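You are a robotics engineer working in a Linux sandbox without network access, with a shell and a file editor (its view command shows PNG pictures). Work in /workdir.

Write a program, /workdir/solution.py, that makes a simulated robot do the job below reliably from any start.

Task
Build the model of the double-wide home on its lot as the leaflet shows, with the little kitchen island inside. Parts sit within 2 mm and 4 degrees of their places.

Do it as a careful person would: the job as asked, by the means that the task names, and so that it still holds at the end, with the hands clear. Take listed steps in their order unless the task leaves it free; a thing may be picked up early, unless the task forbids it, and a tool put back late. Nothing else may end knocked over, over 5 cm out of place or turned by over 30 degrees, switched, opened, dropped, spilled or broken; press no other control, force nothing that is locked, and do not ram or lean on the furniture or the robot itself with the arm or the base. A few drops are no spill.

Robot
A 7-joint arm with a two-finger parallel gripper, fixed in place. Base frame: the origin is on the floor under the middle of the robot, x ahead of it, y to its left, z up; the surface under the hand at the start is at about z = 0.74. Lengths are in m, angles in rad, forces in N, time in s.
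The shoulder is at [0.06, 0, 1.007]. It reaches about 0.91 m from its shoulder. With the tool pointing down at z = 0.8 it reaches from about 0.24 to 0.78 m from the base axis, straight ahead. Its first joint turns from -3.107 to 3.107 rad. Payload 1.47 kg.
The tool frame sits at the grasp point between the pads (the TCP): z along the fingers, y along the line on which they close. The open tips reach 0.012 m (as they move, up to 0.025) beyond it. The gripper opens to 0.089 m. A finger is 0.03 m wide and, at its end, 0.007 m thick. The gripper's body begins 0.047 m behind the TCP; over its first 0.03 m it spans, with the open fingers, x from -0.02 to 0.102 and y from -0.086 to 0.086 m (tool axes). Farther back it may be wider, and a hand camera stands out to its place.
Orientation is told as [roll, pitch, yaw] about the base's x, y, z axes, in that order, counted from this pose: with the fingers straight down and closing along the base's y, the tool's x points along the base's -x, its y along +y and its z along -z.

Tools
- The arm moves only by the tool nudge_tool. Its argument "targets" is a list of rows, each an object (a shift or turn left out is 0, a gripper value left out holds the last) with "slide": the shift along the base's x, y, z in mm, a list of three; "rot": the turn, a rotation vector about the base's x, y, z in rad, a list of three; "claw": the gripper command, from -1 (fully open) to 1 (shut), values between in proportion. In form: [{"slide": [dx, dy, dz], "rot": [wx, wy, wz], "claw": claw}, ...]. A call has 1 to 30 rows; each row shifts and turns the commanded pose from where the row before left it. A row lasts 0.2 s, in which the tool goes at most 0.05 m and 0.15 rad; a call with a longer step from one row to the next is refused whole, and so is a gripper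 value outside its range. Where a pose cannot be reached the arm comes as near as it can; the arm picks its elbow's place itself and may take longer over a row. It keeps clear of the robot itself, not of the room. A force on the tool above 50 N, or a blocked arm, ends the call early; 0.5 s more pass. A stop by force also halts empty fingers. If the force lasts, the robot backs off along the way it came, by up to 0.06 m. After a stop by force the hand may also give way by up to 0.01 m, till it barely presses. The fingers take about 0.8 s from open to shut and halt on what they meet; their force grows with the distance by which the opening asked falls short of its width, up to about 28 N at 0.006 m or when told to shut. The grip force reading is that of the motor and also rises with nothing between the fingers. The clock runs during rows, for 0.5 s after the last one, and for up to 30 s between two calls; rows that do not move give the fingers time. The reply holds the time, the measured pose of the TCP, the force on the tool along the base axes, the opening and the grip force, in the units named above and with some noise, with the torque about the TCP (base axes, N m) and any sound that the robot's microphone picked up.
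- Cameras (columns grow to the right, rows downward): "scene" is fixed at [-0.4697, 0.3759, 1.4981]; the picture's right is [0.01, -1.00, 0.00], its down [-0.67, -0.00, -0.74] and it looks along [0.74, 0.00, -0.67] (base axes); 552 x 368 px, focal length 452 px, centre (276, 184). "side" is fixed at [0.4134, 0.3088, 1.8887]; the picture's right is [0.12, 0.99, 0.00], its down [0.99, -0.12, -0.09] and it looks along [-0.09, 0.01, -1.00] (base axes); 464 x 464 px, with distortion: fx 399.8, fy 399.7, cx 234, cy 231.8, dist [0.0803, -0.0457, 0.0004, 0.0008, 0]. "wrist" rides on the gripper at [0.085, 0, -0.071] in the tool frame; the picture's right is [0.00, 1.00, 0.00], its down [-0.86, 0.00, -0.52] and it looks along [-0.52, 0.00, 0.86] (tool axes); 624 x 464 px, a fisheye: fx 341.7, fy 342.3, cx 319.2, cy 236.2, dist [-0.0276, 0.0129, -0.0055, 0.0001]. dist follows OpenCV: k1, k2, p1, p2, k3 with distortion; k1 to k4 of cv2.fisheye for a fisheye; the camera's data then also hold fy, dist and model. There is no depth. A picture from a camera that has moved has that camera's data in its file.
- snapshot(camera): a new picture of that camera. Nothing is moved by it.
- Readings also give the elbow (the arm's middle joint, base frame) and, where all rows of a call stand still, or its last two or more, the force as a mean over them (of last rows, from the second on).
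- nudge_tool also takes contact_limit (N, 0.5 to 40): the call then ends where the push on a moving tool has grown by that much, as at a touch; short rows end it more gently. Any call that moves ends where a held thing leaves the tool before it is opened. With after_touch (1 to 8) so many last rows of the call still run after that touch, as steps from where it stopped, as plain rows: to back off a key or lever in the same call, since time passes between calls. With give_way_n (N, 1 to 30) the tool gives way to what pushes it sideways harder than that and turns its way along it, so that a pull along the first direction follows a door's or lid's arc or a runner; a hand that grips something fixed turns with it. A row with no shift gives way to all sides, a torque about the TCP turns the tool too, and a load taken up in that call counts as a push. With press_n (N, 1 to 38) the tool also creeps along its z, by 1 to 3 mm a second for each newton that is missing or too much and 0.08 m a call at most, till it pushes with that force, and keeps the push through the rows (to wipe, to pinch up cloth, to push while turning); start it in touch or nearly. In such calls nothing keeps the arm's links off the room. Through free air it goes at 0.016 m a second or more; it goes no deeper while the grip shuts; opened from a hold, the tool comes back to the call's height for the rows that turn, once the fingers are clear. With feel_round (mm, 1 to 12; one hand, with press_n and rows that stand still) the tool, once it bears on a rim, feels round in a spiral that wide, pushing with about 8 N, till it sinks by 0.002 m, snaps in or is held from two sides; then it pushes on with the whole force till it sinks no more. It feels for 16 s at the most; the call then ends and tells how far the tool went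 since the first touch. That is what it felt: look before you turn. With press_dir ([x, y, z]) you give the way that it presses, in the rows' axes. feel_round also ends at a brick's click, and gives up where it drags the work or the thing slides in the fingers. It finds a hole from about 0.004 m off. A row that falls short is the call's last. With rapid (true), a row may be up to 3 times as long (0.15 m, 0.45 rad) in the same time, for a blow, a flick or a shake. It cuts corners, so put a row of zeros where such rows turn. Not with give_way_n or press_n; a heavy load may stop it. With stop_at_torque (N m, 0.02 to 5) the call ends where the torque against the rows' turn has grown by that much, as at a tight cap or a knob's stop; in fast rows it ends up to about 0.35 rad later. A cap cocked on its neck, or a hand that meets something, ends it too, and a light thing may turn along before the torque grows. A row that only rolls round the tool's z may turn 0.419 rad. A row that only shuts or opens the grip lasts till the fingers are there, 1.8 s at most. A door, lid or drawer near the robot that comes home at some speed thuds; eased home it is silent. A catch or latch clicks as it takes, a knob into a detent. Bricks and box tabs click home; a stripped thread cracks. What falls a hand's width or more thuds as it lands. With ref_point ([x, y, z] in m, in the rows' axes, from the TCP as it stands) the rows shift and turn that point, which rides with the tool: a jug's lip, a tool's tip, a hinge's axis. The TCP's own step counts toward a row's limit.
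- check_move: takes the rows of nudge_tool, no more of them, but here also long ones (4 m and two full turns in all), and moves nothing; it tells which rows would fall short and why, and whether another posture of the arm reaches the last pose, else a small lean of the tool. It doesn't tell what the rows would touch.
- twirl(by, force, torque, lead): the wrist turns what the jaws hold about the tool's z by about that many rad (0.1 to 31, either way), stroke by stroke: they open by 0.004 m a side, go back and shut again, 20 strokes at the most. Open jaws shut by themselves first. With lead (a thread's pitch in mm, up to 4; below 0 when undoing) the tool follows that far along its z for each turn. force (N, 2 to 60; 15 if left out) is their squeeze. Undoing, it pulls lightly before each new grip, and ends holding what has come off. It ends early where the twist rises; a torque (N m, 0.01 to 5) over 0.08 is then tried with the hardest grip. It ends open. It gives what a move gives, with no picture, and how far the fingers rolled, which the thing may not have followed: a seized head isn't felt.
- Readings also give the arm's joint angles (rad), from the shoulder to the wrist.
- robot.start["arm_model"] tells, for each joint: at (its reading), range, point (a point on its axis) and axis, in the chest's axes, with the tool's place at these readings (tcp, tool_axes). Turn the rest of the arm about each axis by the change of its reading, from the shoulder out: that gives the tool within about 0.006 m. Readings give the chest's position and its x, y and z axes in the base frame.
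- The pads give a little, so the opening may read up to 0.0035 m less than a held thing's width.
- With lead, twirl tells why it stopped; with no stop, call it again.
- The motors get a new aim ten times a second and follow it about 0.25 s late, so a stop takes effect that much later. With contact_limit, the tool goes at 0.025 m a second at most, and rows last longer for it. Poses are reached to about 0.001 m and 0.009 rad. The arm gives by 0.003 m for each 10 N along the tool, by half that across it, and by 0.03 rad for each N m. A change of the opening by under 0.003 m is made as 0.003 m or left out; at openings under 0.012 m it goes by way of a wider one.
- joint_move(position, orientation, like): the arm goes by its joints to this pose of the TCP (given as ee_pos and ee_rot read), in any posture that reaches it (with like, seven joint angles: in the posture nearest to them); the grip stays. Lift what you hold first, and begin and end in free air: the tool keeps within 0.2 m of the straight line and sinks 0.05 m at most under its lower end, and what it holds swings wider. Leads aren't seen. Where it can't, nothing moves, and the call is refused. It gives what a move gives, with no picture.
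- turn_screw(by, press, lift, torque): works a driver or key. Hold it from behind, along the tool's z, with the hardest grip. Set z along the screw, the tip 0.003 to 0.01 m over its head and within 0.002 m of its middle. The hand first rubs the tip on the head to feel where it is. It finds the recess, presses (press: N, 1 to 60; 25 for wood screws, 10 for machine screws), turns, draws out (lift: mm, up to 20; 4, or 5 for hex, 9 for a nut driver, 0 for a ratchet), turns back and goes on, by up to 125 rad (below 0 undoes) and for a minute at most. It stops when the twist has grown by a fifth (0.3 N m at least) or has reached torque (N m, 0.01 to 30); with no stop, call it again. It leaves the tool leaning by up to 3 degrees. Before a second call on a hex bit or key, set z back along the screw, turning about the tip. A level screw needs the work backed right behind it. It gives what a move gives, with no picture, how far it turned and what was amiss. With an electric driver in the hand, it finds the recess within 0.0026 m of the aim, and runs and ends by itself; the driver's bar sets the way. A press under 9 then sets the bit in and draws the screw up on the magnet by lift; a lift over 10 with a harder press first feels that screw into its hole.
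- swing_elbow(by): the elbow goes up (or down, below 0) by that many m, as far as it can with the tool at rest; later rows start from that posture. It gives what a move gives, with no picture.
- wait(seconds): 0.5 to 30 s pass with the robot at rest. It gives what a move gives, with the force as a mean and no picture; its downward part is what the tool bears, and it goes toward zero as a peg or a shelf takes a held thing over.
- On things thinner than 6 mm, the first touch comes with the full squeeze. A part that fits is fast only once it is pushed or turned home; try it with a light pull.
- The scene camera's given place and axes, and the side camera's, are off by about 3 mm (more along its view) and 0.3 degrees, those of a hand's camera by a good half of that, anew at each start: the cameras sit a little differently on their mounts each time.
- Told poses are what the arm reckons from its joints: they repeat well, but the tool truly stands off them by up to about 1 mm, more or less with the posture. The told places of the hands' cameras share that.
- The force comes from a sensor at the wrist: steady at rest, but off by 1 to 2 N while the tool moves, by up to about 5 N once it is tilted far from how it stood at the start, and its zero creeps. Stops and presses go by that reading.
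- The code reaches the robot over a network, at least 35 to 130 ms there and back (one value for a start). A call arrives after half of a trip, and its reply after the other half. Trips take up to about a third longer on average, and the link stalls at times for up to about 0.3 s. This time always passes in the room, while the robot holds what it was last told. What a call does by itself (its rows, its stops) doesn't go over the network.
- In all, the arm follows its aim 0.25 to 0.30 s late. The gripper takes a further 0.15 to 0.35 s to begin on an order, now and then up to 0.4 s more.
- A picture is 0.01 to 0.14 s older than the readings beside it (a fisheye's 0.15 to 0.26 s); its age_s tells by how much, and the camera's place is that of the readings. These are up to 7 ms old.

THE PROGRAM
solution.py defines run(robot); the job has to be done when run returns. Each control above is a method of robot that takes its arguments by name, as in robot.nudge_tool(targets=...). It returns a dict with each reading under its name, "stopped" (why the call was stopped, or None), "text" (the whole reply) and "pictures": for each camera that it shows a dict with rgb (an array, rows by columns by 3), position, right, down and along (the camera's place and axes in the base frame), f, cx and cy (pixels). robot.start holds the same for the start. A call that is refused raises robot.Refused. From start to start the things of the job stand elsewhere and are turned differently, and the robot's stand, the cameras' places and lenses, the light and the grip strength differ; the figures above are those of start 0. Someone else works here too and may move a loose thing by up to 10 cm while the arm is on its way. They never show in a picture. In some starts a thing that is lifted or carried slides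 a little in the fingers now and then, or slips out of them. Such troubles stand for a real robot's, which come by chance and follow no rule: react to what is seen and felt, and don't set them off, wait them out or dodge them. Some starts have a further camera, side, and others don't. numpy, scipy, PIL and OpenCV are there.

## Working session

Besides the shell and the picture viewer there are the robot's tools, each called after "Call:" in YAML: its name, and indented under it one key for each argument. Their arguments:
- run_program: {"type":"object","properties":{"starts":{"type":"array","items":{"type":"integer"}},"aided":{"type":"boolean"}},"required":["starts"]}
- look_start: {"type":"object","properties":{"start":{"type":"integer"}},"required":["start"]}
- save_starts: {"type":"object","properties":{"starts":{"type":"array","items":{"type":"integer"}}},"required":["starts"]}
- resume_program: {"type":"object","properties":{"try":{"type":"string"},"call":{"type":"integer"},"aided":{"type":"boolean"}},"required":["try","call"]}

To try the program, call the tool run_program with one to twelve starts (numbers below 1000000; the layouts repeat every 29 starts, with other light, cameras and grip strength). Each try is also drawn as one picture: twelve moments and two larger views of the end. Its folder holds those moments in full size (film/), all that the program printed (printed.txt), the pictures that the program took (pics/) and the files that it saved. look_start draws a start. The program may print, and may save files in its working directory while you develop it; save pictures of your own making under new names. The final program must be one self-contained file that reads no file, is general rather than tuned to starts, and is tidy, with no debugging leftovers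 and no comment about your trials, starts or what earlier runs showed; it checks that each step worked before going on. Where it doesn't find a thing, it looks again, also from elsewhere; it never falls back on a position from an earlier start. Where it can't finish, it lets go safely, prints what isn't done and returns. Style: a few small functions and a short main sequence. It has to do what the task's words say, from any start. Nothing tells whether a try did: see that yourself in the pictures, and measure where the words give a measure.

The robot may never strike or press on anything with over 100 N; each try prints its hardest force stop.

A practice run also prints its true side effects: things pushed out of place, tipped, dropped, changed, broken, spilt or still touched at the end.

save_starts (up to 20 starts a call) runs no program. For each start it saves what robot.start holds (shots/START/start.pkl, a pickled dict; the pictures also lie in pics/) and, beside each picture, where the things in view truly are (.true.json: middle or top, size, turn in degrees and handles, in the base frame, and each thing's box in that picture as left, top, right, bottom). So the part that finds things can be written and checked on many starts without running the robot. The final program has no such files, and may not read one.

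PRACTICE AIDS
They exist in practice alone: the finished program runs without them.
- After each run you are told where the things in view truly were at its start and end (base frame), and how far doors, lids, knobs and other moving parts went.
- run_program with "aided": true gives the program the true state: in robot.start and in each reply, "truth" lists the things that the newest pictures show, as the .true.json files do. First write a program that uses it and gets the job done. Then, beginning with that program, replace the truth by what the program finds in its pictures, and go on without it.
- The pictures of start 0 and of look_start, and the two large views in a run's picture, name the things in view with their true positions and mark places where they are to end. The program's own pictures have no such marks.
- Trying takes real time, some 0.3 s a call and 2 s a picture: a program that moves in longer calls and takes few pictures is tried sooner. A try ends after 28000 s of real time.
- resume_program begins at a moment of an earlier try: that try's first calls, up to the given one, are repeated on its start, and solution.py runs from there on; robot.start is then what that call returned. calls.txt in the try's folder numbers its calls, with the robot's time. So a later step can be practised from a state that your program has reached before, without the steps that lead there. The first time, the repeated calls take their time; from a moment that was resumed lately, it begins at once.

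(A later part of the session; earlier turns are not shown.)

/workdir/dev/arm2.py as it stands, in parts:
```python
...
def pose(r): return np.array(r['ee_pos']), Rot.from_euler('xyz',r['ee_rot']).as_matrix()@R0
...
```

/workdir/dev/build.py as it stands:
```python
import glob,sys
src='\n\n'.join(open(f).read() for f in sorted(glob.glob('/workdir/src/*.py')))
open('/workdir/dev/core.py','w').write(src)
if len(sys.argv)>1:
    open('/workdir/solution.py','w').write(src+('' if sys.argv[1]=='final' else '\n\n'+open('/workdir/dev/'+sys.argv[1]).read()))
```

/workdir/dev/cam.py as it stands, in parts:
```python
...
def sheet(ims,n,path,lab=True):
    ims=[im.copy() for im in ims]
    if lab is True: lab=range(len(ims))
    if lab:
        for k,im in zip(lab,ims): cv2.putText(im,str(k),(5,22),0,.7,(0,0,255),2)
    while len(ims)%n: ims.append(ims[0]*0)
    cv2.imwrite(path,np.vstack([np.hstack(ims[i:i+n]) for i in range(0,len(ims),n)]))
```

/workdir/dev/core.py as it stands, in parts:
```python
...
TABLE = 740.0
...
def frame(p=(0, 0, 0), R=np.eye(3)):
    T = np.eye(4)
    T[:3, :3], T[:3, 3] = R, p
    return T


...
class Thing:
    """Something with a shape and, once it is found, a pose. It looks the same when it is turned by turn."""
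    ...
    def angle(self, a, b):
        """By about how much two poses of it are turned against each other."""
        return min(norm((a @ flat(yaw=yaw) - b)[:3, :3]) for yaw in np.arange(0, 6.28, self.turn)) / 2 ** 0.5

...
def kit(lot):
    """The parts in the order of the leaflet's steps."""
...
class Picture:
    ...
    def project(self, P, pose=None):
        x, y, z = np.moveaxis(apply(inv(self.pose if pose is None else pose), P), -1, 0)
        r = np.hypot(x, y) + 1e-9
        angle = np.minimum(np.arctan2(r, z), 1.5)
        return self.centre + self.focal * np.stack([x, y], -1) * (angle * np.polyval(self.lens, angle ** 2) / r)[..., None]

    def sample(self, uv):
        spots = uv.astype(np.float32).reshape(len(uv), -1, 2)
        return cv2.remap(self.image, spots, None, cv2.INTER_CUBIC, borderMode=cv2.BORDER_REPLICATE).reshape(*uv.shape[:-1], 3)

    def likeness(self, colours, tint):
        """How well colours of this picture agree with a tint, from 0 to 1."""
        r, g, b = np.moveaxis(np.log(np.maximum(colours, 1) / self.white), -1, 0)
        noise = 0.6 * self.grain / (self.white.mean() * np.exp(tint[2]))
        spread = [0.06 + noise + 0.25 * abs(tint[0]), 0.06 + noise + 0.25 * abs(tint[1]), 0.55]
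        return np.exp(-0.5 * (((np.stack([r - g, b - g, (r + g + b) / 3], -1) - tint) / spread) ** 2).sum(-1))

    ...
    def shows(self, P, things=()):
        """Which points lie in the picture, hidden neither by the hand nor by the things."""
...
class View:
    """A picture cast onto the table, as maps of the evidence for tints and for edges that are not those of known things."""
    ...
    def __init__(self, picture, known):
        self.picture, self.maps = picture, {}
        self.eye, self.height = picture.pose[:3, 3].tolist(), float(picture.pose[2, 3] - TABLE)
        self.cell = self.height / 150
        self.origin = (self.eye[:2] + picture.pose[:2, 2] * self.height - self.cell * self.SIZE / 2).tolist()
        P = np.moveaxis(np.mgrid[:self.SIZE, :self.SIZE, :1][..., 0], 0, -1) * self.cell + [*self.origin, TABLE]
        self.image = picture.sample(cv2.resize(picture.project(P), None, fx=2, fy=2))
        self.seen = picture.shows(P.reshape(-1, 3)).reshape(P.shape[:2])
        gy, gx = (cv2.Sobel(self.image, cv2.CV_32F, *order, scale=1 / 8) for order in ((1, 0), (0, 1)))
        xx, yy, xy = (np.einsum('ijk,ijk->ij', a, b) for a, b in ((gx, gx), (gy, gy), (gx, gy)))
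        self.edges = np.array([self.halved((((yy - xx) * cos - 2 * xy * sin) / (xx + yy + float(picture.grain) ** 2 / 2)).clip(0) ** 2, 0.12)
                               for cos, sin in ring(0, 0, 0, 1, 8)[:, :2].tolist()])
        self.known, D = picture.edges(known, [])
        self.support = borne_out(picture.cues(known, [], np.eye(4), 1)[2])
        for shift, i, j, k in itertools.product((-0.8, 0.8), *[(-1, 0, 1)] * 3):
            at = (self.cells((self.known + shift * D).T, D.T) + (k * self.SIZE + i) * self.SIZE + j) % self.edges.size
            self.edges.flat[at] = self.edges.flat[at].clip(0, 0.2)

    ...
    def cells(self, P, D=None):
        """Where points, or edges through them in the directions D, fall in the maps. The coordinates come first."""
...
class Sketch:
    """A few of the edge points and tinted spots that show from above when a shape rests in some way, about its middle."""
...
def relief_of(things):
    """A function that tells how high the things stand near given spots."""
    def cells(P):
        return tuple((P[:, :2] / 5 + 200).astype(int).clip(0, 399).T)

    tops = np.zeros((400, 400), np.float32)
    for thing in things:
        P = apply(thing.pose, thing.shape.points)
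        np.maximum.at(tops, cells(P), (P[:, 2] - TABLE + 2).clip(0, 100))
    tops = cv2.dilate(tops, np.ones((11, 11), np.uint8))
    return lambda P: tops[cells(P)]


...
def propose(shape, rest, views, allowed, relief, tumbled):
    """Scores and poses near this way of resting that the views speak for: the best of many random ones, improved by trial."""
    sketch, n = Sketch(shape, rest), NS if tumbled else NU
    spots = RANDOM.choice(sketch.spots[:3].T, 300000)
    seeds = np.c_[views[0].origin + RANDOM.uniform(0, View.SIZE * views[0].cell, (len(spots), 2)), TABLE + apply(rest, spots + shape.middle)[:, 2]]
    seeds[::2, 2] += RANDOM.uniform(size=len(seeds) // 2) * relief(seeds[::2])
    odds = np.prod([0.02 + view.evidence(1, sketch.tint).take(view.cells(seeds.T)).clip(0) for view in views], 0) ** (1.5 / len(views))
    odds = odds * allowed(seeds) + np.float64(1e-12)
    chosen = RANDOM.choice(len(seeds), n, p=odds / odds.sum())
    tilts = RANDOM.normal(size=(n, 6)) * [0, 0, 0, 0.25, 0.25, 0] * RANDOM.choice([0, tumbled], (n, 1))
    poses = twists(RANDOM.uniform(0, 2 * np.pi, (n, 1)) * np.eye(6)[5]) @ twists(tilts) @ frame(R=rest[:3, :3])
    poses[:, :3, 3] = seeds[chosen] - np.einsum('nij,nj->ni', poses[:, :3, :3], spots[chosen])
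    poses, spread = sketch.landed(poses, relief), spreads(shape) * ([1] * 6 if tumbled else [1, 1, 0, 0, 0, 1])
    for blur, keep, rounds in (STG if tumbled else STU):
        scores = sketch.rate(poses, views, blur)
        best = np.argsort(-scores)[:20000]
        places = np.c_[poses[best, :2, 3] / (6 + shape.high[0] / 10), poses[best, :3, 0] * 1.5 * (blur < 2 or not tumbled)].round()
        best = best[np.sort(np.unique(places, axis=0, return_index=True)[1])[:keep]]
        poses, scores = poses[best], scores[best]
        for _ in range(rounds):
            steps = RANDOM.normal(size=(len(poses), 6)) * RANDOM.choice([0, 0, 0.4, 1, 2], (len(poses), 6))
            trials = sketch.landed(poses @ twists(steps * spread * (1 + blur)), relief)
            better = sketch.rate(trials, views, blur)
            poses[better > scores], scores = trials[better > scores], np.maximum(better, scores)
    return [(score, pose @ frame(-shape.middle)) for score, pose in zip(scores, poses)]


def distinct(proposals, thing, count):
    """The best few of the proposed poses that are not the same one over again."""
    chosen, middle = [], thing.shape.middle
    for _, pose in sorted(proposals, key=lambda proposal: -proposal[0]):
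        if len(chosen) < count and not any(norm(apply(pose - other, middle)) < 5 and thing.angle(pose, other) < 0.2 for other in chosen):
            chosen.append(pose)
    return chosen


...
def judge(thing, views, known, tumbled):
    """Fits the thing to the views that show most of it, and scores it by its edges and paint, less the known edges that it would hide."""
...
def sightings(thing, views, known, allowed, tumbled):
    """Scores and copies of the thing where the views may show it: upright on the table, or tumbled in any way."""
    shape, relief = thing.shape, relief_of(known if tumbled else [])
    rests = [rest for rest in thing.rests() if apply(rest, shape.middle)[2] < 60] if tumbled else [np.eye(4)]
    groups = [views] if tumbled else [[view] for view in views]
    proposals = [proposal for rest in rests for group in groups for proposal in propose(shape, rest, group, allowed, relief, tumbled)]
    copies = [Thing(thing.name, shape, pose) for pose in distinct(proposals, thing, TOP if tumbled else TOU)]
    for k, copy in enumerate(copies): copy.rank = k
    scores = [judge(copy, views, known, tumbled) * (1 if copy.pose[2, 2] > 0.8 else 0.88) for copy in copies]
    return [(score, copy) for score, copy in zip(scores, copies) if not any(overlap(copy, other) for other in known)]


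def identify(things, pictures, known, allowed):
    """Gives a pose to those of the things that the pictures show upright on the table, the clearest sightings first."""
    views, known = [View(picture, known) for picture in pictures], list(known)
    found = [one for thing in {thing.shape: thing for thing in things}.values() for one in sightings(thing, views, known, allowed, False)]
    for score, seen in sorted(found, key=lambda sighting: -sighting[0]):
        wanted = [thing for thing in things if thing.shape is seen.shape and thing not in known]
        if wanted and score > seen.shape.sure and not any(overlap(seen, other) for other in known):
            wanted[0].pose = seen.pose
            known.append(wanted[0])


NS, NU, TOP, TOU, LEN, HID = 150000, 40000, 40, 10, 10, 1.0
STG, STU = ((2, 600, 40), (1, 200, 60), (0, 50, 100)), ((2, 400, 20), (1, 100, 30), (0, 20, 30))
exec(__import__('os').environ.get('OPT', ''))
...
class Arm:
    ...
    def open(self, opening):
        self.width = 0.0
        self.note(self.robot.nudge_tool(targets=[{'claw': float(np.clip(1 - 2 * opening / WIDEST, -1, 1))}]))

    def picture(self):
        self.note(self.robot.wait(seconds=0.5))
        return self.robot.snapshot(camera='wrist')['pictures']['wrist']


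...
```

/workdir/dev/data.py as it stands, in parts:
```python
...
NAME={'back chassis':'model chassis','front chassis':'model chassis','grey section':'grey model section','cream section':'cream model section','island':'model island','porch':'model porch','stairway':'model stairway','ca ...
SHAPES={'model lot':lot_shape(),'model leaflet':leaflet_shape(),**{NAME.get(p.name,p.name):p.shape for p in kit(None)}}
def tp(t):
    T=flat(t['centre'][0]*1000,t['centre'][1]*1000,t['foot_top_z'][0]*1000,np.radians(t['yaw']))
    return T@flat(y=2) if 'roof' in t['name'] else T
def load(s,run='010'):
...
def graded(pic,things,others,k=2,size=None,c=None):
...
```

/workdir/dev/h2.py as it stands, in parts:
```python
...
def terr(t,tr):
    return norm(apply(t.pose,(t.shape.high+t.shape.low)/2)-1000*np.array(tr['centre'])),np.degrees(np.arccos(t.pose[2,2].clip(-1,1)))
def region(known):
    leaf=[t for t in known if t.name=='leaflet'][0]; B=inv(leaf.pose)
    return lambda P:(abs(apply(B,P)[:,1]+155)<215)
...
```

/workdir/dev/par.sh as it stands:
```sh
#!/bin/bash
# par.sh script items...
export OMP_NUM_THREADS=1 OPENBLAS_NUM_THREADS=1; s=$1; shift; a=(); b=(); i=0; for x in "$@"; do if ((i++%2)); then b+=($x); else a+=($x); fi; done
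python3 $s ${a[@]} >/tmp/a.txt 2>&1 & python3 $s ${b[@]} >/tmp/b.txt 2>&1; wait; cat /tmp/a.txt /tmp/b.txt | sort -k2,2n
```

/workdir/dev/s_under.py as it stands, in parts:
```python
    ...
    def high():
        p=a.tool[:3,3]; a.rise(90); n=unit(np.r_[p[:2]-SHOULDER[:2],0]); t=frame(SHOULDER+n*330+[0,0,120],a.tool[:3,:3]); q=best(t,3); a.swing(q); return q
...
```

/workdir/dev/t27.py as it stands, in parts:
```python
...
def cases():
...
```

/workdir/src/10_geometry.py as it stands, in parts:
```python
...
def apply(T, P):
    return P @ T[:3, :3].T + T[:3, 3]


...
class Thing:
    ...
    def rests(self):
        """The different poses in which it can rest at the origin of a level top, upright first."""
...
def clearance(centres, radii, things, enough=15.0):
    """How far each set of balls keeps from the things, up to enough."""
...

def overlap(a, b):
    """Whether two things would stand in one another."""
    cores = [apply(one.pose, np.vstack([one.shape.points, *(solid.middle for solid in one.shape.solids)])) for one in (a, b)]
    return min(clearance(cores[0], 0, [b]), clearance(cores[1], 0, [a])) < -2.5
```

```bash
cd /workdir/dev; cat > h3.py <<'E'
from h2 import *
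import core
CS=cases(); _rate=Sketch.rate
for i in map(int,sys.argv[1:]):
    run,looks,n,near,tr=CS[i]; L=[lk(run,k) for k in looks]; pics=[l[0] for l in L]; known=[t for m,t in L[0][1].items() if m!=n]
    views=[View(p,known) for p in pics]; sh=PARTS[n].shape; t=Thing(n,sh,tp(tr)); sc=judge(t,views,known,True)
    sk=Sketch(sh,np.eye(4)); T=(t.pose@frame(sh.middle))[None]; log=[]
    def rate(self,poses,views,blur):
        s=_rate(self,poses,views,blur)
        if not log or log[-1][0]!=blur:
            d=norm(poses[:,:3,3]-T[0,:3,3],axis=1); a=np.array([PARTS[n].angle(p,T[0]) if x<5+sh.high[0]/10 else 9 for p,x in zip(poses,d)]); m=a<.25
            log.append((blur,'true %.3f max %.3f near %d best %.3f rank %d'%(_rate(self,T,views,blur)[0],s.max(),m.sum(),s[m].max(initial=0),(s>s[m].max(initial=0)).sum())))
        return s
    Sketch.rate=rate; H=propose(sh,np.eye(4),views,region(known),relief_of(known),True); Sketch.rate=_rate
    print('c',i,n,'judge %.2f'%sc,np.array(t.terms[:4]),t.terms[4],'final max %.3f'%max(h[0] for h in H),*[f'\n     {i} {l}' for l in log])
E
export OMP_NUM_THREADS=1; python3 h3.py 0 4 9 10 15 16 26 40 43
```

```text
c 0 front chassis judge 0.32 [   0.44    0.47 2355.      0.  ] [0.45] final max 0.216 
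     0 (2, 'true 0.144 max 0.142 near 77 best 0.119 rank 3') 
     0 (1, 'true 0.146 max 0.216 near 7 best 0.127 rank 8') 
     0 (0, 'true 0.104 max 0.198 near 4 best 0.077 rank 22')
c 4 stairway judge 0.38 [  0.56   0.6  520.     0.  ] [0.37] final max 0.199 
     4 (2, 'true 0.187 max 0.188 near 8 best 0.185 rank 1') 
     4 (1, 'true 0.188 max 0.223 near 0 best 0.000 rank 600') 
     4 (0, 'true 0.148 max 0.176 near 3 best 0.147 rank 7')
c 9 back chassis judge 0.67 [   0.76    0.81 2129.     16.36] [0.74] final max 0.339 
     9 (2, 'true 0.380 max 0.365 near 156 best 0.365 rank 0') 
     9 (1, 'true 0.403 max 0.399 near 8 best 0.399 rank 0') 
     9 (0, 'true 0.358 max 0.317 near 4 best 0.317 rank 0')
c 10 front chassis judge 0.60 [   0.69    0.76 2104.     62.51] [0.72] final max 0.264 
     10 (2, 'true 0.250 max 0.277 near 115 best 0.239 rank 9') 
     10 (1, 'true 0.250 max 0.280 near 5 best 0.245 rank 5') 
     10 (0, 'true 0.202 max 0.250 near 2 best 0.183 rank 2')
c 15 stairway judge 0.68 [  0.76   0.81 507.     0.  ] [0.75] final max 0.469 
     15 (2, 'true 0.463 max 0.461 near 31 best 0.461 rank 0') 
     15 (1, 'true 0.522 max 0.546 near 4 best 0.546 rank 0') 
     15 (0, 'true 0.461 max 0.407 near 1 best 0.407 rank 0')
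c 16 stairway judge 0.65 [  0.74   0.78 507.     0.  ] [0.73] final max 0.468 
     16 (2, 'true 0.456 max 0.448 near 25 best 0.414 rank 9') 
     16 (1, 'true 0.517 max 0.527 near 0 best 0.000 rank 600') 
     16 (0, 'true 0.469 max 0.412 near 2 best 0.322 rank 11')
c 26 porch judge 0.66 [  0.76   0.83 657.    12.11] [0.7] final max 0.346 
     26 (2, 'true 0.243 max 0.231 near 13 best 0.231 rank 0') 
     26 (1, 'true 0.264 max 0.313 near 4 best 0.258 rank 3') 
     26 (0, 'true 0.214 max 0.316 near 3 best 0.176 rank 28')
c 40 stairway judge 0.69 [  0.74   0.78 577.     0.  ] [0.85] final max 0.477 
     40 (2, 'true 0.499 max 0.495 near 26 best 0.494 rank 1') 
     40 (1, 'true 0.537 max 0.512 near 1 best 0.479 rank 4') 
     40 (0, 'true 0.458 max 0.428 near 1 best 0.428 rank 0')
c 43 sign judge 0.41 [  0.64   0.74 325.     0.  ] [0.33] final max 0.105 
     43 (2, 'true 0.067 max 0.072 near 10 best 0.062 rank 6') 
     43 (1, 'true 0.067 max 0.100 near 2 best 0.061 rank 55') 
     43 (0, 'true 0.054 max 0.100 near 1 best 0.047 rank 53')
```

```bash
cd /workdir/dev; export OMP_NUM_THREADS=1; python3 - <<'E'
from h2 import *
for d in sorted(glob.glob('/workdir/runs/01[5-9]*')):
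    run=d.split('/')[-1]
    try: P=[lk(run,k)[0] for k in (3,4,5,8,9)]
    except Exception as e: continue
    print(run,P[0].white,np.array([p.grain for p in P]),np.array([p.image.mean() for p in P]))
CS=cases(); ims=[]
for i in (0,4,43):
    run,looks,n,near,tr=CS[i]
    for k in looks:
        p,T=lk(run,k); t=Thing(n,PARTS[n].shape,tp(tr)); c=p.project(1000*np.array(tr['centre'])); s=(330,220) if i==0 else (150,100)
        ims.append(cv2.resize(graded(p,[],[],2,s,c),(510,340)))
C.sheet(ims,3,'/workdir/view/a.png',['']*9)
E
```

```text
015_start1 [58.87 59.49 58.28] [5.58 5.36 5.56 5.58 5.3 ] [59.76 46.09 52.12 57.41 42.19]
015_start9 [64.76 60.21 51.08] [3.24 3.35 3.35 3.29 3.12] [44.83 51.7  56.83 47.16 45.01]
016_start1 [58.53 57.68 58.13] [5.56 5.36 5.53 5.42 5.58] [59.78 45.75 52.04 58.59 50.38]
016_start2 [77.83 75.75 68.12] [3.92 4.08 4.   3.92 3.74] [55.76 59.52 60.26 53.41 46.09]
016_start3 [75.78 77.44 71.8 ] [3.06 3.18 3.18 3.06 2.87] [50.35 54.52 60.   45.11 47.45]
016_start4 [65.43 59.   54.38] [2.73 2.8  2.73 2.8  2.73] [59.92 53.37 50.34 47.15 47.75]
018_start10 [51.46 51.94 51.91] [2.8  2.5  2.66 2.66 2.5 ] [54.92 44.2  44.74 40.94 38.26]
018_start12 [69.17 71.36 68.83] [4.08 4.2  4.2  4.08 3.96] [41.46 45.11 47.63 39.17 32.69]
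018_start5 [74.3  66.92 55.96] [3.06 3.18 3.06 3.06 2.87] [50.68 58.77 57.32 46.16 38.12]
018_start6 [83.95 80.65 70.74] [3.55 3.69 3.69 3.55 3.35] [55.8  59.45 60.39 50.47 48.46]
018_start7 [91.01 86.28 78.45] [5.18 5.39 5.27 5.15 5.03] [63.25 62.6  69.68 58.26 54.47]
018_start8 [83.7  80.44 72.59] [3.06 3.29 3.06 3.06 2.87] [57.04 66.03 58.19 50.16 49.83]
019_start13 [74.26 68.07 58.06] [3.69 3.87 3.69 3.69 3.5 ] [47.13 50.14 46.82 44.37 35.84]
019_start4 [64.82 58.68 54.85] [2.8  2.8  2.73 2.8  2.73] [59.97 53.46 50.27 47.19 47.72]
```

View /workdir/view/a.png

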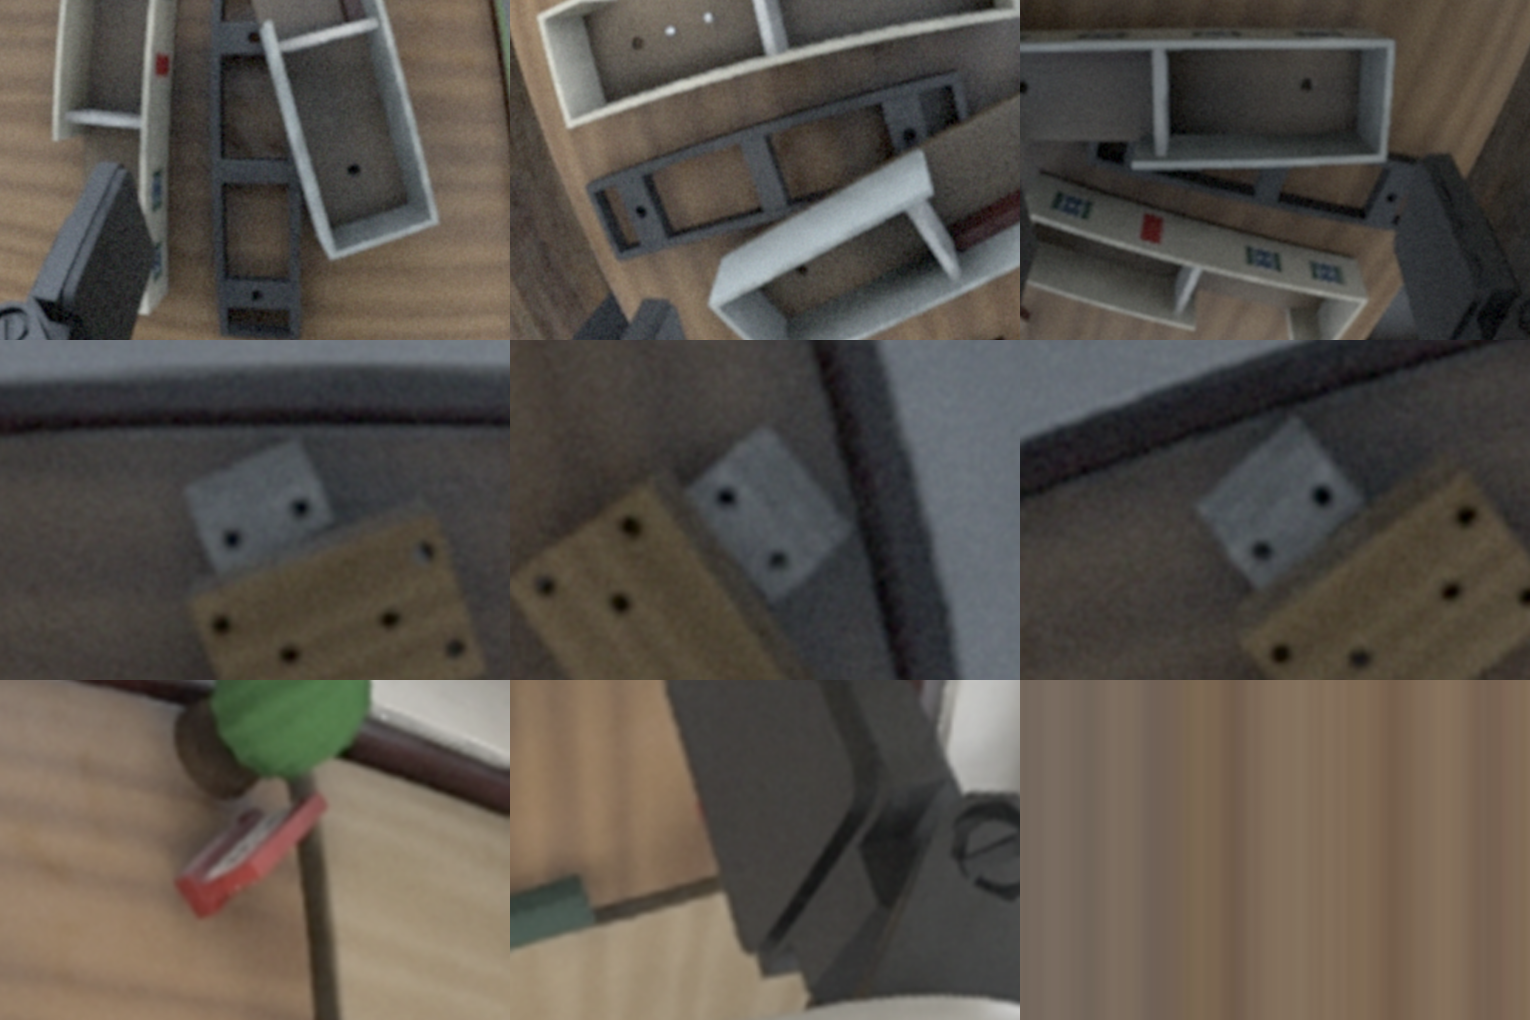

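```bash
cd /workdir; cat > dev/ed.py <<'E'
def sub(f,a,b,n=1):
    f='/workdir/src/'+[x for x in sorted(__import__('os').listdir('/workdir/src')) if x.startswith(f)][0]
    s=open(f).read(); assert s.count(a)==n,(f,a,s.count(a)); open(f,'w').write(s.replace(a,b))
E
cd dev; python3 - <<'E'
from ed import sub
sub('10','''def overlap(a, b):
    """Whether two things would stand in one another."""
    cores = [apply(one.pose, np.vstack([one.shape.points, *(solid.middle for solid in one.shape.solids)])) for one in (a, b)]
    return min(clearance(cores[0], 0, [b]), clearance(cores[1], 0, [a])) < -2.5''','''def intrusion(thing, others):
    """How deep a thing would stand in the others."""
    return -clearance(apply(thing.pose, np.vstack([thing.shape.points, *(solid.middle for solid in thing.shape.solids)])), 0, others)''')
sub('35',"if not any(overlap(copy, other) for other in known)]","if intrusion(copy, known) < 3]")
sub('35',"not any(overlap(seen, other) for other in known):","all(max(intrusion(seen, [other]), intrusion(other, [seen])) < 1 for other in known):")
sub('35','''        places = np.c_[poses[best, :2, 3] / (6 + shape.high[0] / 10), poses[best, :3, 0] * 1.5 * (blur < 2 or not tumbled)].round()
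        best = best[np.sort(np.unique(places, axis=0, return_index=True)[1])[:keep]]
''','''        kinds = np.c_[poses[best, :2, 3] / (6 + shape.high[0] / 10), 2 * poses[best, :3, 0]].round()
        best = best[np.union1d(*(np.sort(np.unique(kinds[:, :k], axis=0, return_index=True)[1])[:keep] for k in (2, 5)))]
''')
sub('35',"STG, STU = ((2, 600, 40), (1, 200, 60), (0, 50, 100)), ((2, 400, 20), (1, 100, 30), (0, 20, 30))","STG, STU = ((2, 400, 25), (1, 150, 60), (0, 40, 100)), ((2, 200, 20), (1, 60, 30), (0, 15, 30))")
E
python3 build.py; time ./par.sh h2.py 0 3 4 8 9 10 13 14 15 16 17 23 26 28 40 43
```

```text
BAD 0 front cha 0 9s | - | bad 0.51(e0.70/0.84 c0.62 #1) d259 t52
ok  3 porch 162 8s | 0.48(e0.60/0.63 c0.57 #31) d2 t20 | bad 0.31(e0.38/0.40 c0.60 #10) d5 t25
BAD 4 stairway 0 9s | - | bad 0.28(e0.42/0.45 c0.51 #28) d133 t79
BAD 8 front cha 0 10s | 0.59(e0.81/0.85 c0.44 #2) d1 t0 | bad 0.61(e0.84/0.89 c0.44 #1) d155 t0
ok  9 back chas 0 11s | 0.67(e0.76/0.81 c0.74 #0) d1 t1 | bad 0.59(e0.76/0.81 c0.72 #1) d1 t179
BAD 10 front cha 0 10s | 0.61(e0.69/0.77 c0.72 #2) d1 t0 | bad 0.64(e0.73/0.78 c0.72 #4) d55 t0
ok  13 ridge cap 73 9s | 0.40(e0.54/0.59 c0.65 #3) d3 t74 | bad 0.34(e0.47/0.50 c0.62 #13) d16 t76
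BAD 14 porch 149 7s | - | bad 0.48(e0.64/0.69 c0.67 #33) d257 t51
BAD 15 stairway 0 7s | - | bad 0.41(e0.52/0.56 c0.78 #18) d9 t136
BAD 16 stairway 0 8s | - | bad 0.32(e0.35/0.37 c0.81 #5) d213 t19
ok  17 stairway 90 8s | 0.39(e0.56/0.59 c0.57 #10) d1 t90 | bad 0.36(e0.45/0.48 c0.81 #15) d220 t104
ok  23 cooler ro 29 13s | 0.52(e0.61/0.67 c0.66 #13) d2 t28 | bad 0.24(e0.40/0.43 c0.40 #3) d14 t155
BAD 26 porch 0 8s | - | bad 0.39(e0.49/0.51 c0.77 #37) d144 t55
ok  28 sign 99 9s | 0.45(e0.70/0.75 c0.46 #10) d1 t98 | bad 0.33(e0.50/0.53 c0.49 #15) d4 t83
ok  40 stairway 0 9s | 0.69(e0.74/0.78 c0.85 #30) d2 t1 | bad 0.40(e0.50/0.53 c0.83 #6) d11 t49
BAD 43 sign 0 8s | - | bad 0.18(e0.72/0.76 c0.04 #32) d145 t75
real	1m15.419s
user	2m27.071s
sys	0m0.645s
```

```bash
cd /workdir/dev; cat > h4.py <<'E'
from h2 import *
CS=cases()
for i in map(int,sys.argv[1:]):
    run,looks,n,near,tr=CS[i]; L=[lk(run,k) for k in looks]; pics=[l[0] for l in L]; known=[t for m,t in L[0][1].items() if m!=n]
    views=[View(p,known) for p in pics]; sh=PARTS[n].shape; t=Thing(n,sh,tp(tr)); print(i,n,'true intrusion',[(k.name,round(intrusion(t,[k]),1)) for k in known if intrusion(t,[k])>0])
    for r in PARTS[n].rests():
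        H=propose(sh,r,views,region(known),relief_of(known),True); S={id(p):s for s,p in H}; out=[]
        for p in distinct(H,PARTS[n],5):
            c=Thing(n,sh,p); d0=terr(c,tr); sc=judge(c,views,known,True); out.append('s%.2f d%.0f t%.0f y%.0f>%.2f d%.0f'%(S[id(p)],*d0,np.degrees(PARTS[n].angle(p,t.pose)),sc,terr(c,tr)[0]))
        print('  ',r[2,:3],*out,sep=' | ')
E
export OMP_NUM_THREADS=1; python3 h4.py 15 16 26
```

```text
15 stairway true intrusion []
   | [0. 0. 1.] | s0.48 d1 t2 y2>0.68 d1 | s0.46 d11 t56 y115>0.47 d11 | s0.45 d3 t12 y12>0.69 d1 | s0.38 d10 t45 y44>0.37 d8 | s0.38 d3 t8 y115>0.43 d3
   | [ 0.  0. -1.] | s0.48 d3 t9 y115>0.44 d3 | s0.48 d4 t17 y115>0.44 d3 | s0.47 d3 t170 y114>0.50 d1 | s0.47 d5 t161 y113>0.51 d1 | s0.46 d7 t121 y115>0.44 d7
   | [-0.    0.55 -0.83] | s0.51 d4 t17 y16>0.68 d1 | s0.47 d2 t176 y115>0.59 d1 | s0.44 d2 t176 y115>0.49 d1 | s0.43 d5 t159 y114>0.45 d2 | s0.43 d10 t136 y106>0.44 d8
   | [ 0. -1.  0.] | s0.43 d10 t137 y107>0.48 d7 | s0.42 d198 t63 y91>0.26 d197 | s0.41 d11 t61 y115>0.40 d9 | s0.40 d136 t57 y91>0.28 d134 | s0.40 d10 t47 y115>0.40 d7
   | [ 1. -0. -0.] | s0.59 d8 t139 y111>0.30 d6 | s0.57 d6 t133 y110>0.30 d4 | s0.54 d9 t119 y99>0.49 d8 | s0.54 d208 t15 y15>0.25 d210 | s0.53 d130 t163 y114>0.22 d129
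   | [-1.  0. -0.] | s0.64 d8 t41 y87>0.23 d10 | s0.60 d6 t128 y109>0.26 d5 | s0.56 d90 t150 y114>0.22 d89 | s0.55 d84 t142 y114>0.22 d83 | s0.55 d90 t26 y115>0.14 d90
16 stairway true intrusion []
   | [0. 0. 1.] | s0.48 d9 t55 y115>0.43 d8 | s0.44 d1 t2 y2>0.65 d1 | s0.40 d3 t170 y114>0.56 d2 | s0.40 d9 t49 y47>0.35 d7 | s0.36 d187 t80 y98>0.22 d189
   | [ 0.  0. -1.] | s0.47 d1 t175 y115>0.58 d1 | s0.46 d12 t90 y102>0.36 d10 | s0.46 d6 t160 y113>0.49 d2 | s0.44 d192 t78 y95>0.24 d192 | s0.43 d172 t79 y95>0.25 d173
   | [-0.    0.55 -0.83] | s0.48 d1 t178 y115>0.58 d1 | s0.46 d8 t13 y13>0.65 d2 | s0.43 d14 t64 y115>0.29 d11 | s0.42 d5 t165 y114>0.54 d2 | s0.40 d5 t163 y114>0.40 d3
   | [ 0. -1.  0.] | s0.48 d9 t49 y115>0.48 d8 | s0.45 d9 t134 y105>0.46 d7 | s0.44 d11 t55 y115>0.38 d8 | s0.40 d145 t54 y89>0.28 d147 | s0.39 d10 t130 y114>0.35 d11
   | [ 1. -0. -0.] | s0.58 d8 t39 y86>0.21 d7 | s0.56 d10 t130 y110>0.29 d7 | s0.55 d205 t11 y11>0.22 d208 | s0.54 d208 t24 y24>0.20 d209 | s0.54 d196 t10 y10>0.20 d196
   | [-1.  0. -0.] | s0.62 d4 t134 y110>0.26 d5 | s0.60 d8 t39 y85>0.18 d7 | s0.56 d199 t170 y114>0.20 d200 | s0.56 d207 t12 y115>0.20 d206 | s0.55 d187 t28 y115>0.14 d187
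26 porch true intrusion []
   | [0. 0. 1.] | s0.34 d141 t55 y69>0.39 d142 | s0.34 d144 t55 y79>0.40 d145 | s0.32 d140 t55 y75>0.39 d141 | s0.32 d153 t55 y84>0.44 d154 | s0.31 d140 t55 y53>0.39 d141
   | [-0.  1.  0.] | s0.32 d115 t46 y72>0.19 d116 | s0.32 d110 t44 y72>0.18 d111 | s0.32 d123 t43 y82>0.22 d122 | s0.31 d144 t76 y91>0.22 d145 | s0.31 d134 t140 y108>0.25 d132
   | [ 1. -0. -0.] | s0.36 d142 t98 y88>0.20 d143 | s0.32 d99 t69 y65>0.17 d100 | s0.32 d109 t140 y109>0.21 d110 | s0.31 d95 t72 y68>0.16 d95 | s0.31 d102 t35 y35>0.14 d106
```

```bash
cd /workdir/dev; python3 - <<'E'
from ed import sub
sub('35',"self.seen = picture.shows(P.reshape(-1, 3)).reshape(P.shape[:2])","self.seen = picture.shows(P.reshape(-1, 3), [thing for thing in known if thing.name == 'leaflet']).reshape(P.shape[:2])")
sub('35',"np.maximum.at(tops, cells(P), (P[:, 2] - TABLE + 2).clip(0, 100))","np.maximum.at(tops, cells(P), (P[:, 2] - TABLE + 2) * (thing.name != 'leaflet'))")
sub('35','''    """The best few of the proposed poses that are not the same one over again."""
    chosen, middle = [], thing.shape.middle
    for _, pose in sorted(proposals, key=lambda proposal: -proposal[0]):
        if len(chosen) < count and not any(norm(apply(pose - other, middle)) < 5 and thing.angle(pose, other) < 0.2 for other in chosen):
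            chosen.append(pose)
    return chosen''','''    """The best few of the proposed poses, none of them twice and no more than five at one place."""
    chosen = []
    for _, pose in sorted(proposals, key=lambda proposal: -proposal[0]):
        gaps = [norm(apply(pose - other, thing.shape.middle)) for other in chosen]
        again = any(gap < 5 and thing.angle(pose, other) < 0.2 for gap, other in zip(gaps, chosen))
        if len(chosen) < count and not again and sum(gap < 25 for gap in gaps) < 5:
            chosen.append(pose)
    return chosen''')
sub('35','''    proposals = [proposal for rest in rests for group in groups for proposal in propose(shape, rest, group, allowed, relief, tumbled)]
    copies = [Thing(thing.name, shape, pose) for pose in distinct(proposals, thing, TOP if tumbled else TOU)]
''','''    copies = []
    for rest in rests:
        proposals = [proposal for group in groups for proposal in propose(shape, rest, group, allowed, relief, tumbled)]
        copies += [Thing(thing.name, shape, pose) for pose in distinct(proposals, thing, TOP if copies else TOU)]
''')
sub('35',"150000, 40000, 40, 10, 10, 1.0","150000, 40000, 8, 14, 10, 1.0")
E
python3 build.py; time ./par.sh h2.py 0 3 4 8 9 10 13 14 15 16 17 23 26 28 40 43
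```

```text
BAD 0 front cha 0 6s | - | bad 0.49(e0.71/0.81 c0.55 #14) d251 t128
ok  3 porch 162 7s | 0.48(e0.60/0.63 c0.57 #0) d2 t19 | bad 0.30(e0.39/0.42 c0.71 #12) d306 t42
ok  4 stairway 0 11s | 0.38(e0.57/0.60 c0.37 #9) d1 t3 | bad 0.34(e0.56/0.60 c0.40 #17) d2 t169
BAD 8 front cha 0 7s | 0.58(e0.81/0.86 c0.43 #14) d1 t0 | bad 0.61(e0.84/0.89 c0.44 #1) d155 t0
ok  9 back chas 0 7s | 0.66(e0.74/0.80 c0.74 #3) d2 t1 | bad 0.44(e0.57/0.70 c0.70 #12) d251 t38
BAD 10 front cha 0 7s | 0.60(e0.68/0.76 c0.72 #0) d1 t1 | bad 0.65(e0.75/0.80 c0.70 #14) d55 t1
ok  13 ridge cap 73 10s | 0.41(e0.55/0.60 c0.65 #1) d1 t74 | bad 0.35(e0.49/0.54 c0.56 #2) d33 t74
BAD 14 porch 149 6s | - | bad 0.48(e0.63/0.68 c0.70 #4) d234 t51
ok  15 stairway 0 10s | 0.69(e0.77/0.82 c0.75 #1) d1 t2 | bad 0.53(e0.69/0.74 c0.71 #23) d1 t177
ok  16 stairway 0 10s | 0.66(e0.75/0.79 c0.74 #3) d1 t2 | bad 0.51(e0.67/0.72 c0.70 #14) d1 t177
BAD 17 stairway 90 11s | 0.39(e0.56/0.59 c0.56 #27) d1 t90 | bad 0.40(e0.49/0.53 c0.83 #10) d228 t64
ok  23 cooler ro 29 16s | 0.51(e0.60/0.65 c0.67 #0) d3 t27 | bad 0.38(e0.47/0.52 c0.60 #35) d14 t26
BAD 26 porch 0 8s | - | bad 0.42(e0.53/0.56 c0.77 #0) d151 t55
ok  28 sign 99 10s | 0.45(e0.69/0.74 c0.46 #14) d1 t98 | bad 0.36(e0.53/0.56 c0.52 #15) d3 t78
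ok  40 stairway 0 12s | 0.70(e0.74/0.78 c0.85 #23) d2 t1 | bad 0.56(e0.69/0.74 c0.83 #2) d2 t178
BAD 43 sign 0 9s | - | bad 0.22(e0.67/0.74 c0.08 #14) d139 t127
real	1m17.188s
user	2m29.707s
sys	0m0.727s
```

```bash
cd /workdir/dev; cat > h1.py <<'E'
from h2 import *
import core
def surveys():
    out=[]
    for d in sorted(glob.glob('/workdir/runs/0[1-9]*')):
        run=d.split('/')[-1]
        if not __import__('os').path.exists(d+'/look012.pkl') or run[:3] in('017',) or run in('015_start1','016_start4'): continue
        L=[pickle.load(open(f'{d}/look{k:03d}.pkl','rb')) for k in range(13)]
        k=[i for i,l in enumerate(L) if not np.allclose(l['correction'],np.eye(4))]
        if k and L[k[0]-1]['truth']: out.append((run,k[0]))
    return out
if __name__=='__main__':
  SV=surveys()
  for i in map(int,sys.argv[1:]):
    if i>=len(SV): continue
    run,k=SV[i]; p,T=lk(run,k); pics=[lk(run,j)[0] for j in range(k-4,k)]
    for q in pics: q.pose=q.told@p.log['correction']
    known=[T['lot'],T['leaflet']]; tr={(t['name'],tuple(t['centre'])):t for q in pics for t in q.log['truth']}.values()
    parts=kit(T['lot']); log={}; _s=sightings
    def S(thing,*a):
        r=_s(thing,*a); log[thing.shape]=r; return r
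    core.sightings=S; t0=time.time(); identify(parts,pics,known,region(known)); msg=[]
    for P in parts[1:]:
        ts=[t for t in tr if t['name']==NAME.get(P.name,P.name)]
        ok=lambda c:any(terr(c,t)[0]<5 and (P.turn<1 or P.angle(c.pose,tp(t))<.1) for t in ts)
        g=[s for s,c in log[P.shape] if ok(c)]; b=[s for s,c in log[P.shape] if not ok(c)]
        flag=''.join('' if Q.pose is not None and ok(Q) else '!MISS' if Q.pose is None else '!WRONG' for Q in parts if Q.shape is P.shape)
        msg.append('%s %.0f/%.0f%s'%(P.name[:4],100*max(g,default=0),100*max(b,default=0),flag))
    print('s',i,run[4:],f'{time.time()-t0:.0f}s',*msg,flush=True)
E
time ./par.sh h1.py $(seq 0 12)
```

```text
s 0 start9 25s fron 59/34 grey 57/49 crea 54/43 isla 0/29!MISS chim 66/40 cool 66/35 ridg 51/41 porc 48/31 stai 62/36 cano 49/30 sign 56/32 tree 41/17
s 1 start9 25s fron 59/37 grey 54/47 crea 52/41 isla 0/29!MISS chim 66/40 cool 66/37 ridg 51/41 porc 46/29 stai 64/42 cano 49/17 sign 55/39 tree 41/14
s 2 start9 25s fron 59/39 grey 56/48 crea 52/42 isla 0/27!MISS chim 65/38 cool 66/34 ridg 49/43 porc 48/31 stai 63/40 cano 48/16 sign 55/39 tree 42/14
s 3 start1 26s fron 49/24!MISS grey 59/48 crea 56/47 isla 0/34!MISS chim 59/33 cool 64/32 ridg 53/49 porc 59/35 stai 58/36 cano 47/14 sign 50/34 tree 38/16
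s 4 start2 26s fron 58/37 grey 62/49 crea 59/48 isla 0/26!MISS chim 67/38 cool 68/38 ridg 53/47 porc 45/35 stai 64/38 cano 44/13!MISS sign 50/29 tree 41/7
s 5 start3 25s fron 54/28 grey 52/47 crea 55/45 isla 43/27!MISS chim 65/32 cool 62/37 ridg 50/46 porc 59/31 stai 63/39 cano 51/16 sign 45/25!MISS tree 43/5
s 6 start10 25s fron 58/36 grey 61/48 crea 62/51 isla 41/25!MISS chim 67/36 cool 63/40 ridg 55/48 porc 69/32 stai 63/41 cano 47/24 sign 42/28!MISS tree 39/15
s 7 start12 25s fron 42/24!MISS!MISS grey 49/44 crea 47/39 isla 0/24!MISS chim 58/32 cool 56/27 ridg 40/33!MISS porc 46/31 stai 48/32 cano 40/22!MISS sign 40/18!MISS tree 37/10
s 8 start5 25s fron 57/39 grey 69/53 crea 62/52 isla 0/33!MISS chim 67/44 cool 67/36 ridg 54/49 porc 54/36 stai 69/47 cano 50/17 sign 50/34 tree 42/18
s 9 start6 25s fron 55/34 grey 62/51 crea 65/54 isla 0/25!MISS chim 61/39 cool 68/35 ridg 56/43 porc 56/38 stai 58/46 cano 47/14 sign 46/28 tree 43/20
s 10 start7 25s fron 49/31 grey 58/47 crea 54/44 isla 0/29!MISS chim 61/37 cool 68/37 ridg 60/55 porc 0/33!MISS stai 67/45 cano 47/18 sign 52/37 tree 38/7
s 11 start8 25s fron 58/35 grey 61/46 crea 63/52 isla 42/29!MISS chim 66/41 cool 69/40 ridg 56/49 porc 50/35 stai 56/36 cano 50/30 sign 51/28 tree 45/23
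s 12 start13 25s fron 55/33 grey 61/53 crea 61/52 isla 0/31!MISS chim 66/35 cool 65/32 ridg 50/41 porc 50/32 stai 62/44 cano 47/16 sign 45/39!MISS tree 41/11
real	3m0.744s
user	5m30.073s
sys	0m3.555s
```

```bash
cd /workdir/dev; cat > h5.py <<'E'
from h2 import *
CS=cases(); ims=[]; lab=[]
for a in sys.argv[1:]:
    i,j=(list(map(int,a.split(':')))+[0])[:2]; run,looks,n,near,tr=CS[i]; t=Thing(n,PARTS[n].shape,pickle.load(open(f'/tmp/g1_{i}.pkl','rb'))[j])
    for k in looks:
        p,T=lk(run,k); c=p.project(apply(t.pose,t.shape.middle)); ims.append(cv2.resize(graded(p,[t],[],2,(200,200),c),(260,260))); lab.append(f'{a} z{t.pose[2,3]-740:.0f}')
C.sheet(ims,6,'/workdir/view/a.png',lab)
E
export OMP_NUM_THREADS=1; python3 h5.py 0 14 17 26
python3 - <<'E'
from h1 import *
R={}
for run,k in surveys()[2:]:
    for j in list(range(k-4,k))+list(range(k,60,3)):
        try: p,T=lk(run,j)
        except Exception: continue
        if j<k: p.pose=p.told@lk(run,k)[0].log['correction']
        TT=[Thing(t['name'],SHAPES[t['name']],tp(t)) for t in p.log['truth'] if t['name'] in SHAPES and t['tilt']==0]
        for t in TT:
            if 'leaf' in t.name: continue
            for m,(tint,sp) in enumerate(t.shape.paint):
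                Q=apply(t.pose,sp); Q=Q[p.shows(Q,TT)]
                if len(Q)>3:
                    col=p.sample(p.project(Q)); r,g,b=np.log(np.maximum(col,1)/p.white).T
                    R.setdefault((t.name,m,tint),[]).append(np.r_[np.median([r-g,b-g,(r+g+b)/3],1),p.likeness(col,tint).mean()])
for k,v in sorted(R.items()): v=np.array(v); print(k,len(v),np.median(v,0),'sd',(np.percentile(v,84,0)-np.percentile(v,16,0))/2)
E
```

```text
('chimney roof', 0, (-0.02, 0.1, -0.7)) 89 [-0.02  0.09 -0.46  0.67] sd [0.02 0.04 0.32 0.17]
('chimney roof', 1, (0.58, -0.12, -0.5)) 41 [ 0.64 -0.1  -0.47  0.72] sd [0.05 0.03 0.46 0.23]
('cooler roof', 0, (-0.02, 0.1, -0.7)) 128 [-0.01  0.09 -0.36  0.65] sd [0.02 0.02 0.29 0.16]
('cooler roof', 1, (0.06, -0.15, 0.2)) 74 [ 0.05 -0.13  0.5   0.76] sd [0.02 0.02 0.28 0.16]
('cream model section', 0, (0.02, -0.05, 0.05)) 118 [ 0.02 -0.08 -0.3   0.54] sd [0.02 0.03 0.3  0.14]
('grey model section', 0, (-0.03, 0.03, 0.1)) 103 [-0.04  0.01 -0.21  0.49] sd [0.02 0.04 0.23 0.11]
('model chassis', 0, (0, 0.07, -1)) 232 [-0.01  0.06 -1.29  0.43] sd [0.05 0.05 0.48 0.13]
('model island', 0, (0.45, 0, -1.2)) 83 [ 0.45 -0.14 -1.46  0.25] sd [0.28 0.09 0.48 0.16]
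('model island', 1, (0.14, -0.1, -0.45)) 76 [ 0.1  -0.06 -0.03  0.58] sd [0.07 0.09 0.28 0.33]
('model lot', 0, (-0.3, -0.46, -0.5)) 117 [-0.3  -0.44 -0.17  0.77] sd [0.02 0.06 0.18 0.15]
('model porch', 0, (0.19, -0.25, -0.25)) 83 [ 0.11 -0.07 -0.05  0.24] sd [0.06 0.09 0.3  0.16]
('model stairway', 0, (-0.03, 0.03, 0.1)) 78 [-0.03  0.06  0.14  0.7 ] sd [0.02 0.02 0.18 0.09]
('model tree', 0, (-0.5, -0.58, -1)) 51 [-0.57 -0.6  -0.84  0.65] sd [0.05 0.06 0.23 0.1 ]
('porch canopy', 0, (-0.19, 0.03, -0.6)) 63 [-0.19  0.09 -0.18  0.52] sd [0.04 0.05 0.33 0.2 ]
('ridge cap', 0, (-0.29, -0.09, -0.8)) 44 [-0.29 -0.06 -0.68  0.59] sd [0.04 0.03 0.24 0.13]
('yard sign', 0, (0.8, 0.02, -0.55)) 44 [ 0.73  0.04 -0.67  0.37] sd [0.26 0.06 0.29 0.15]
```

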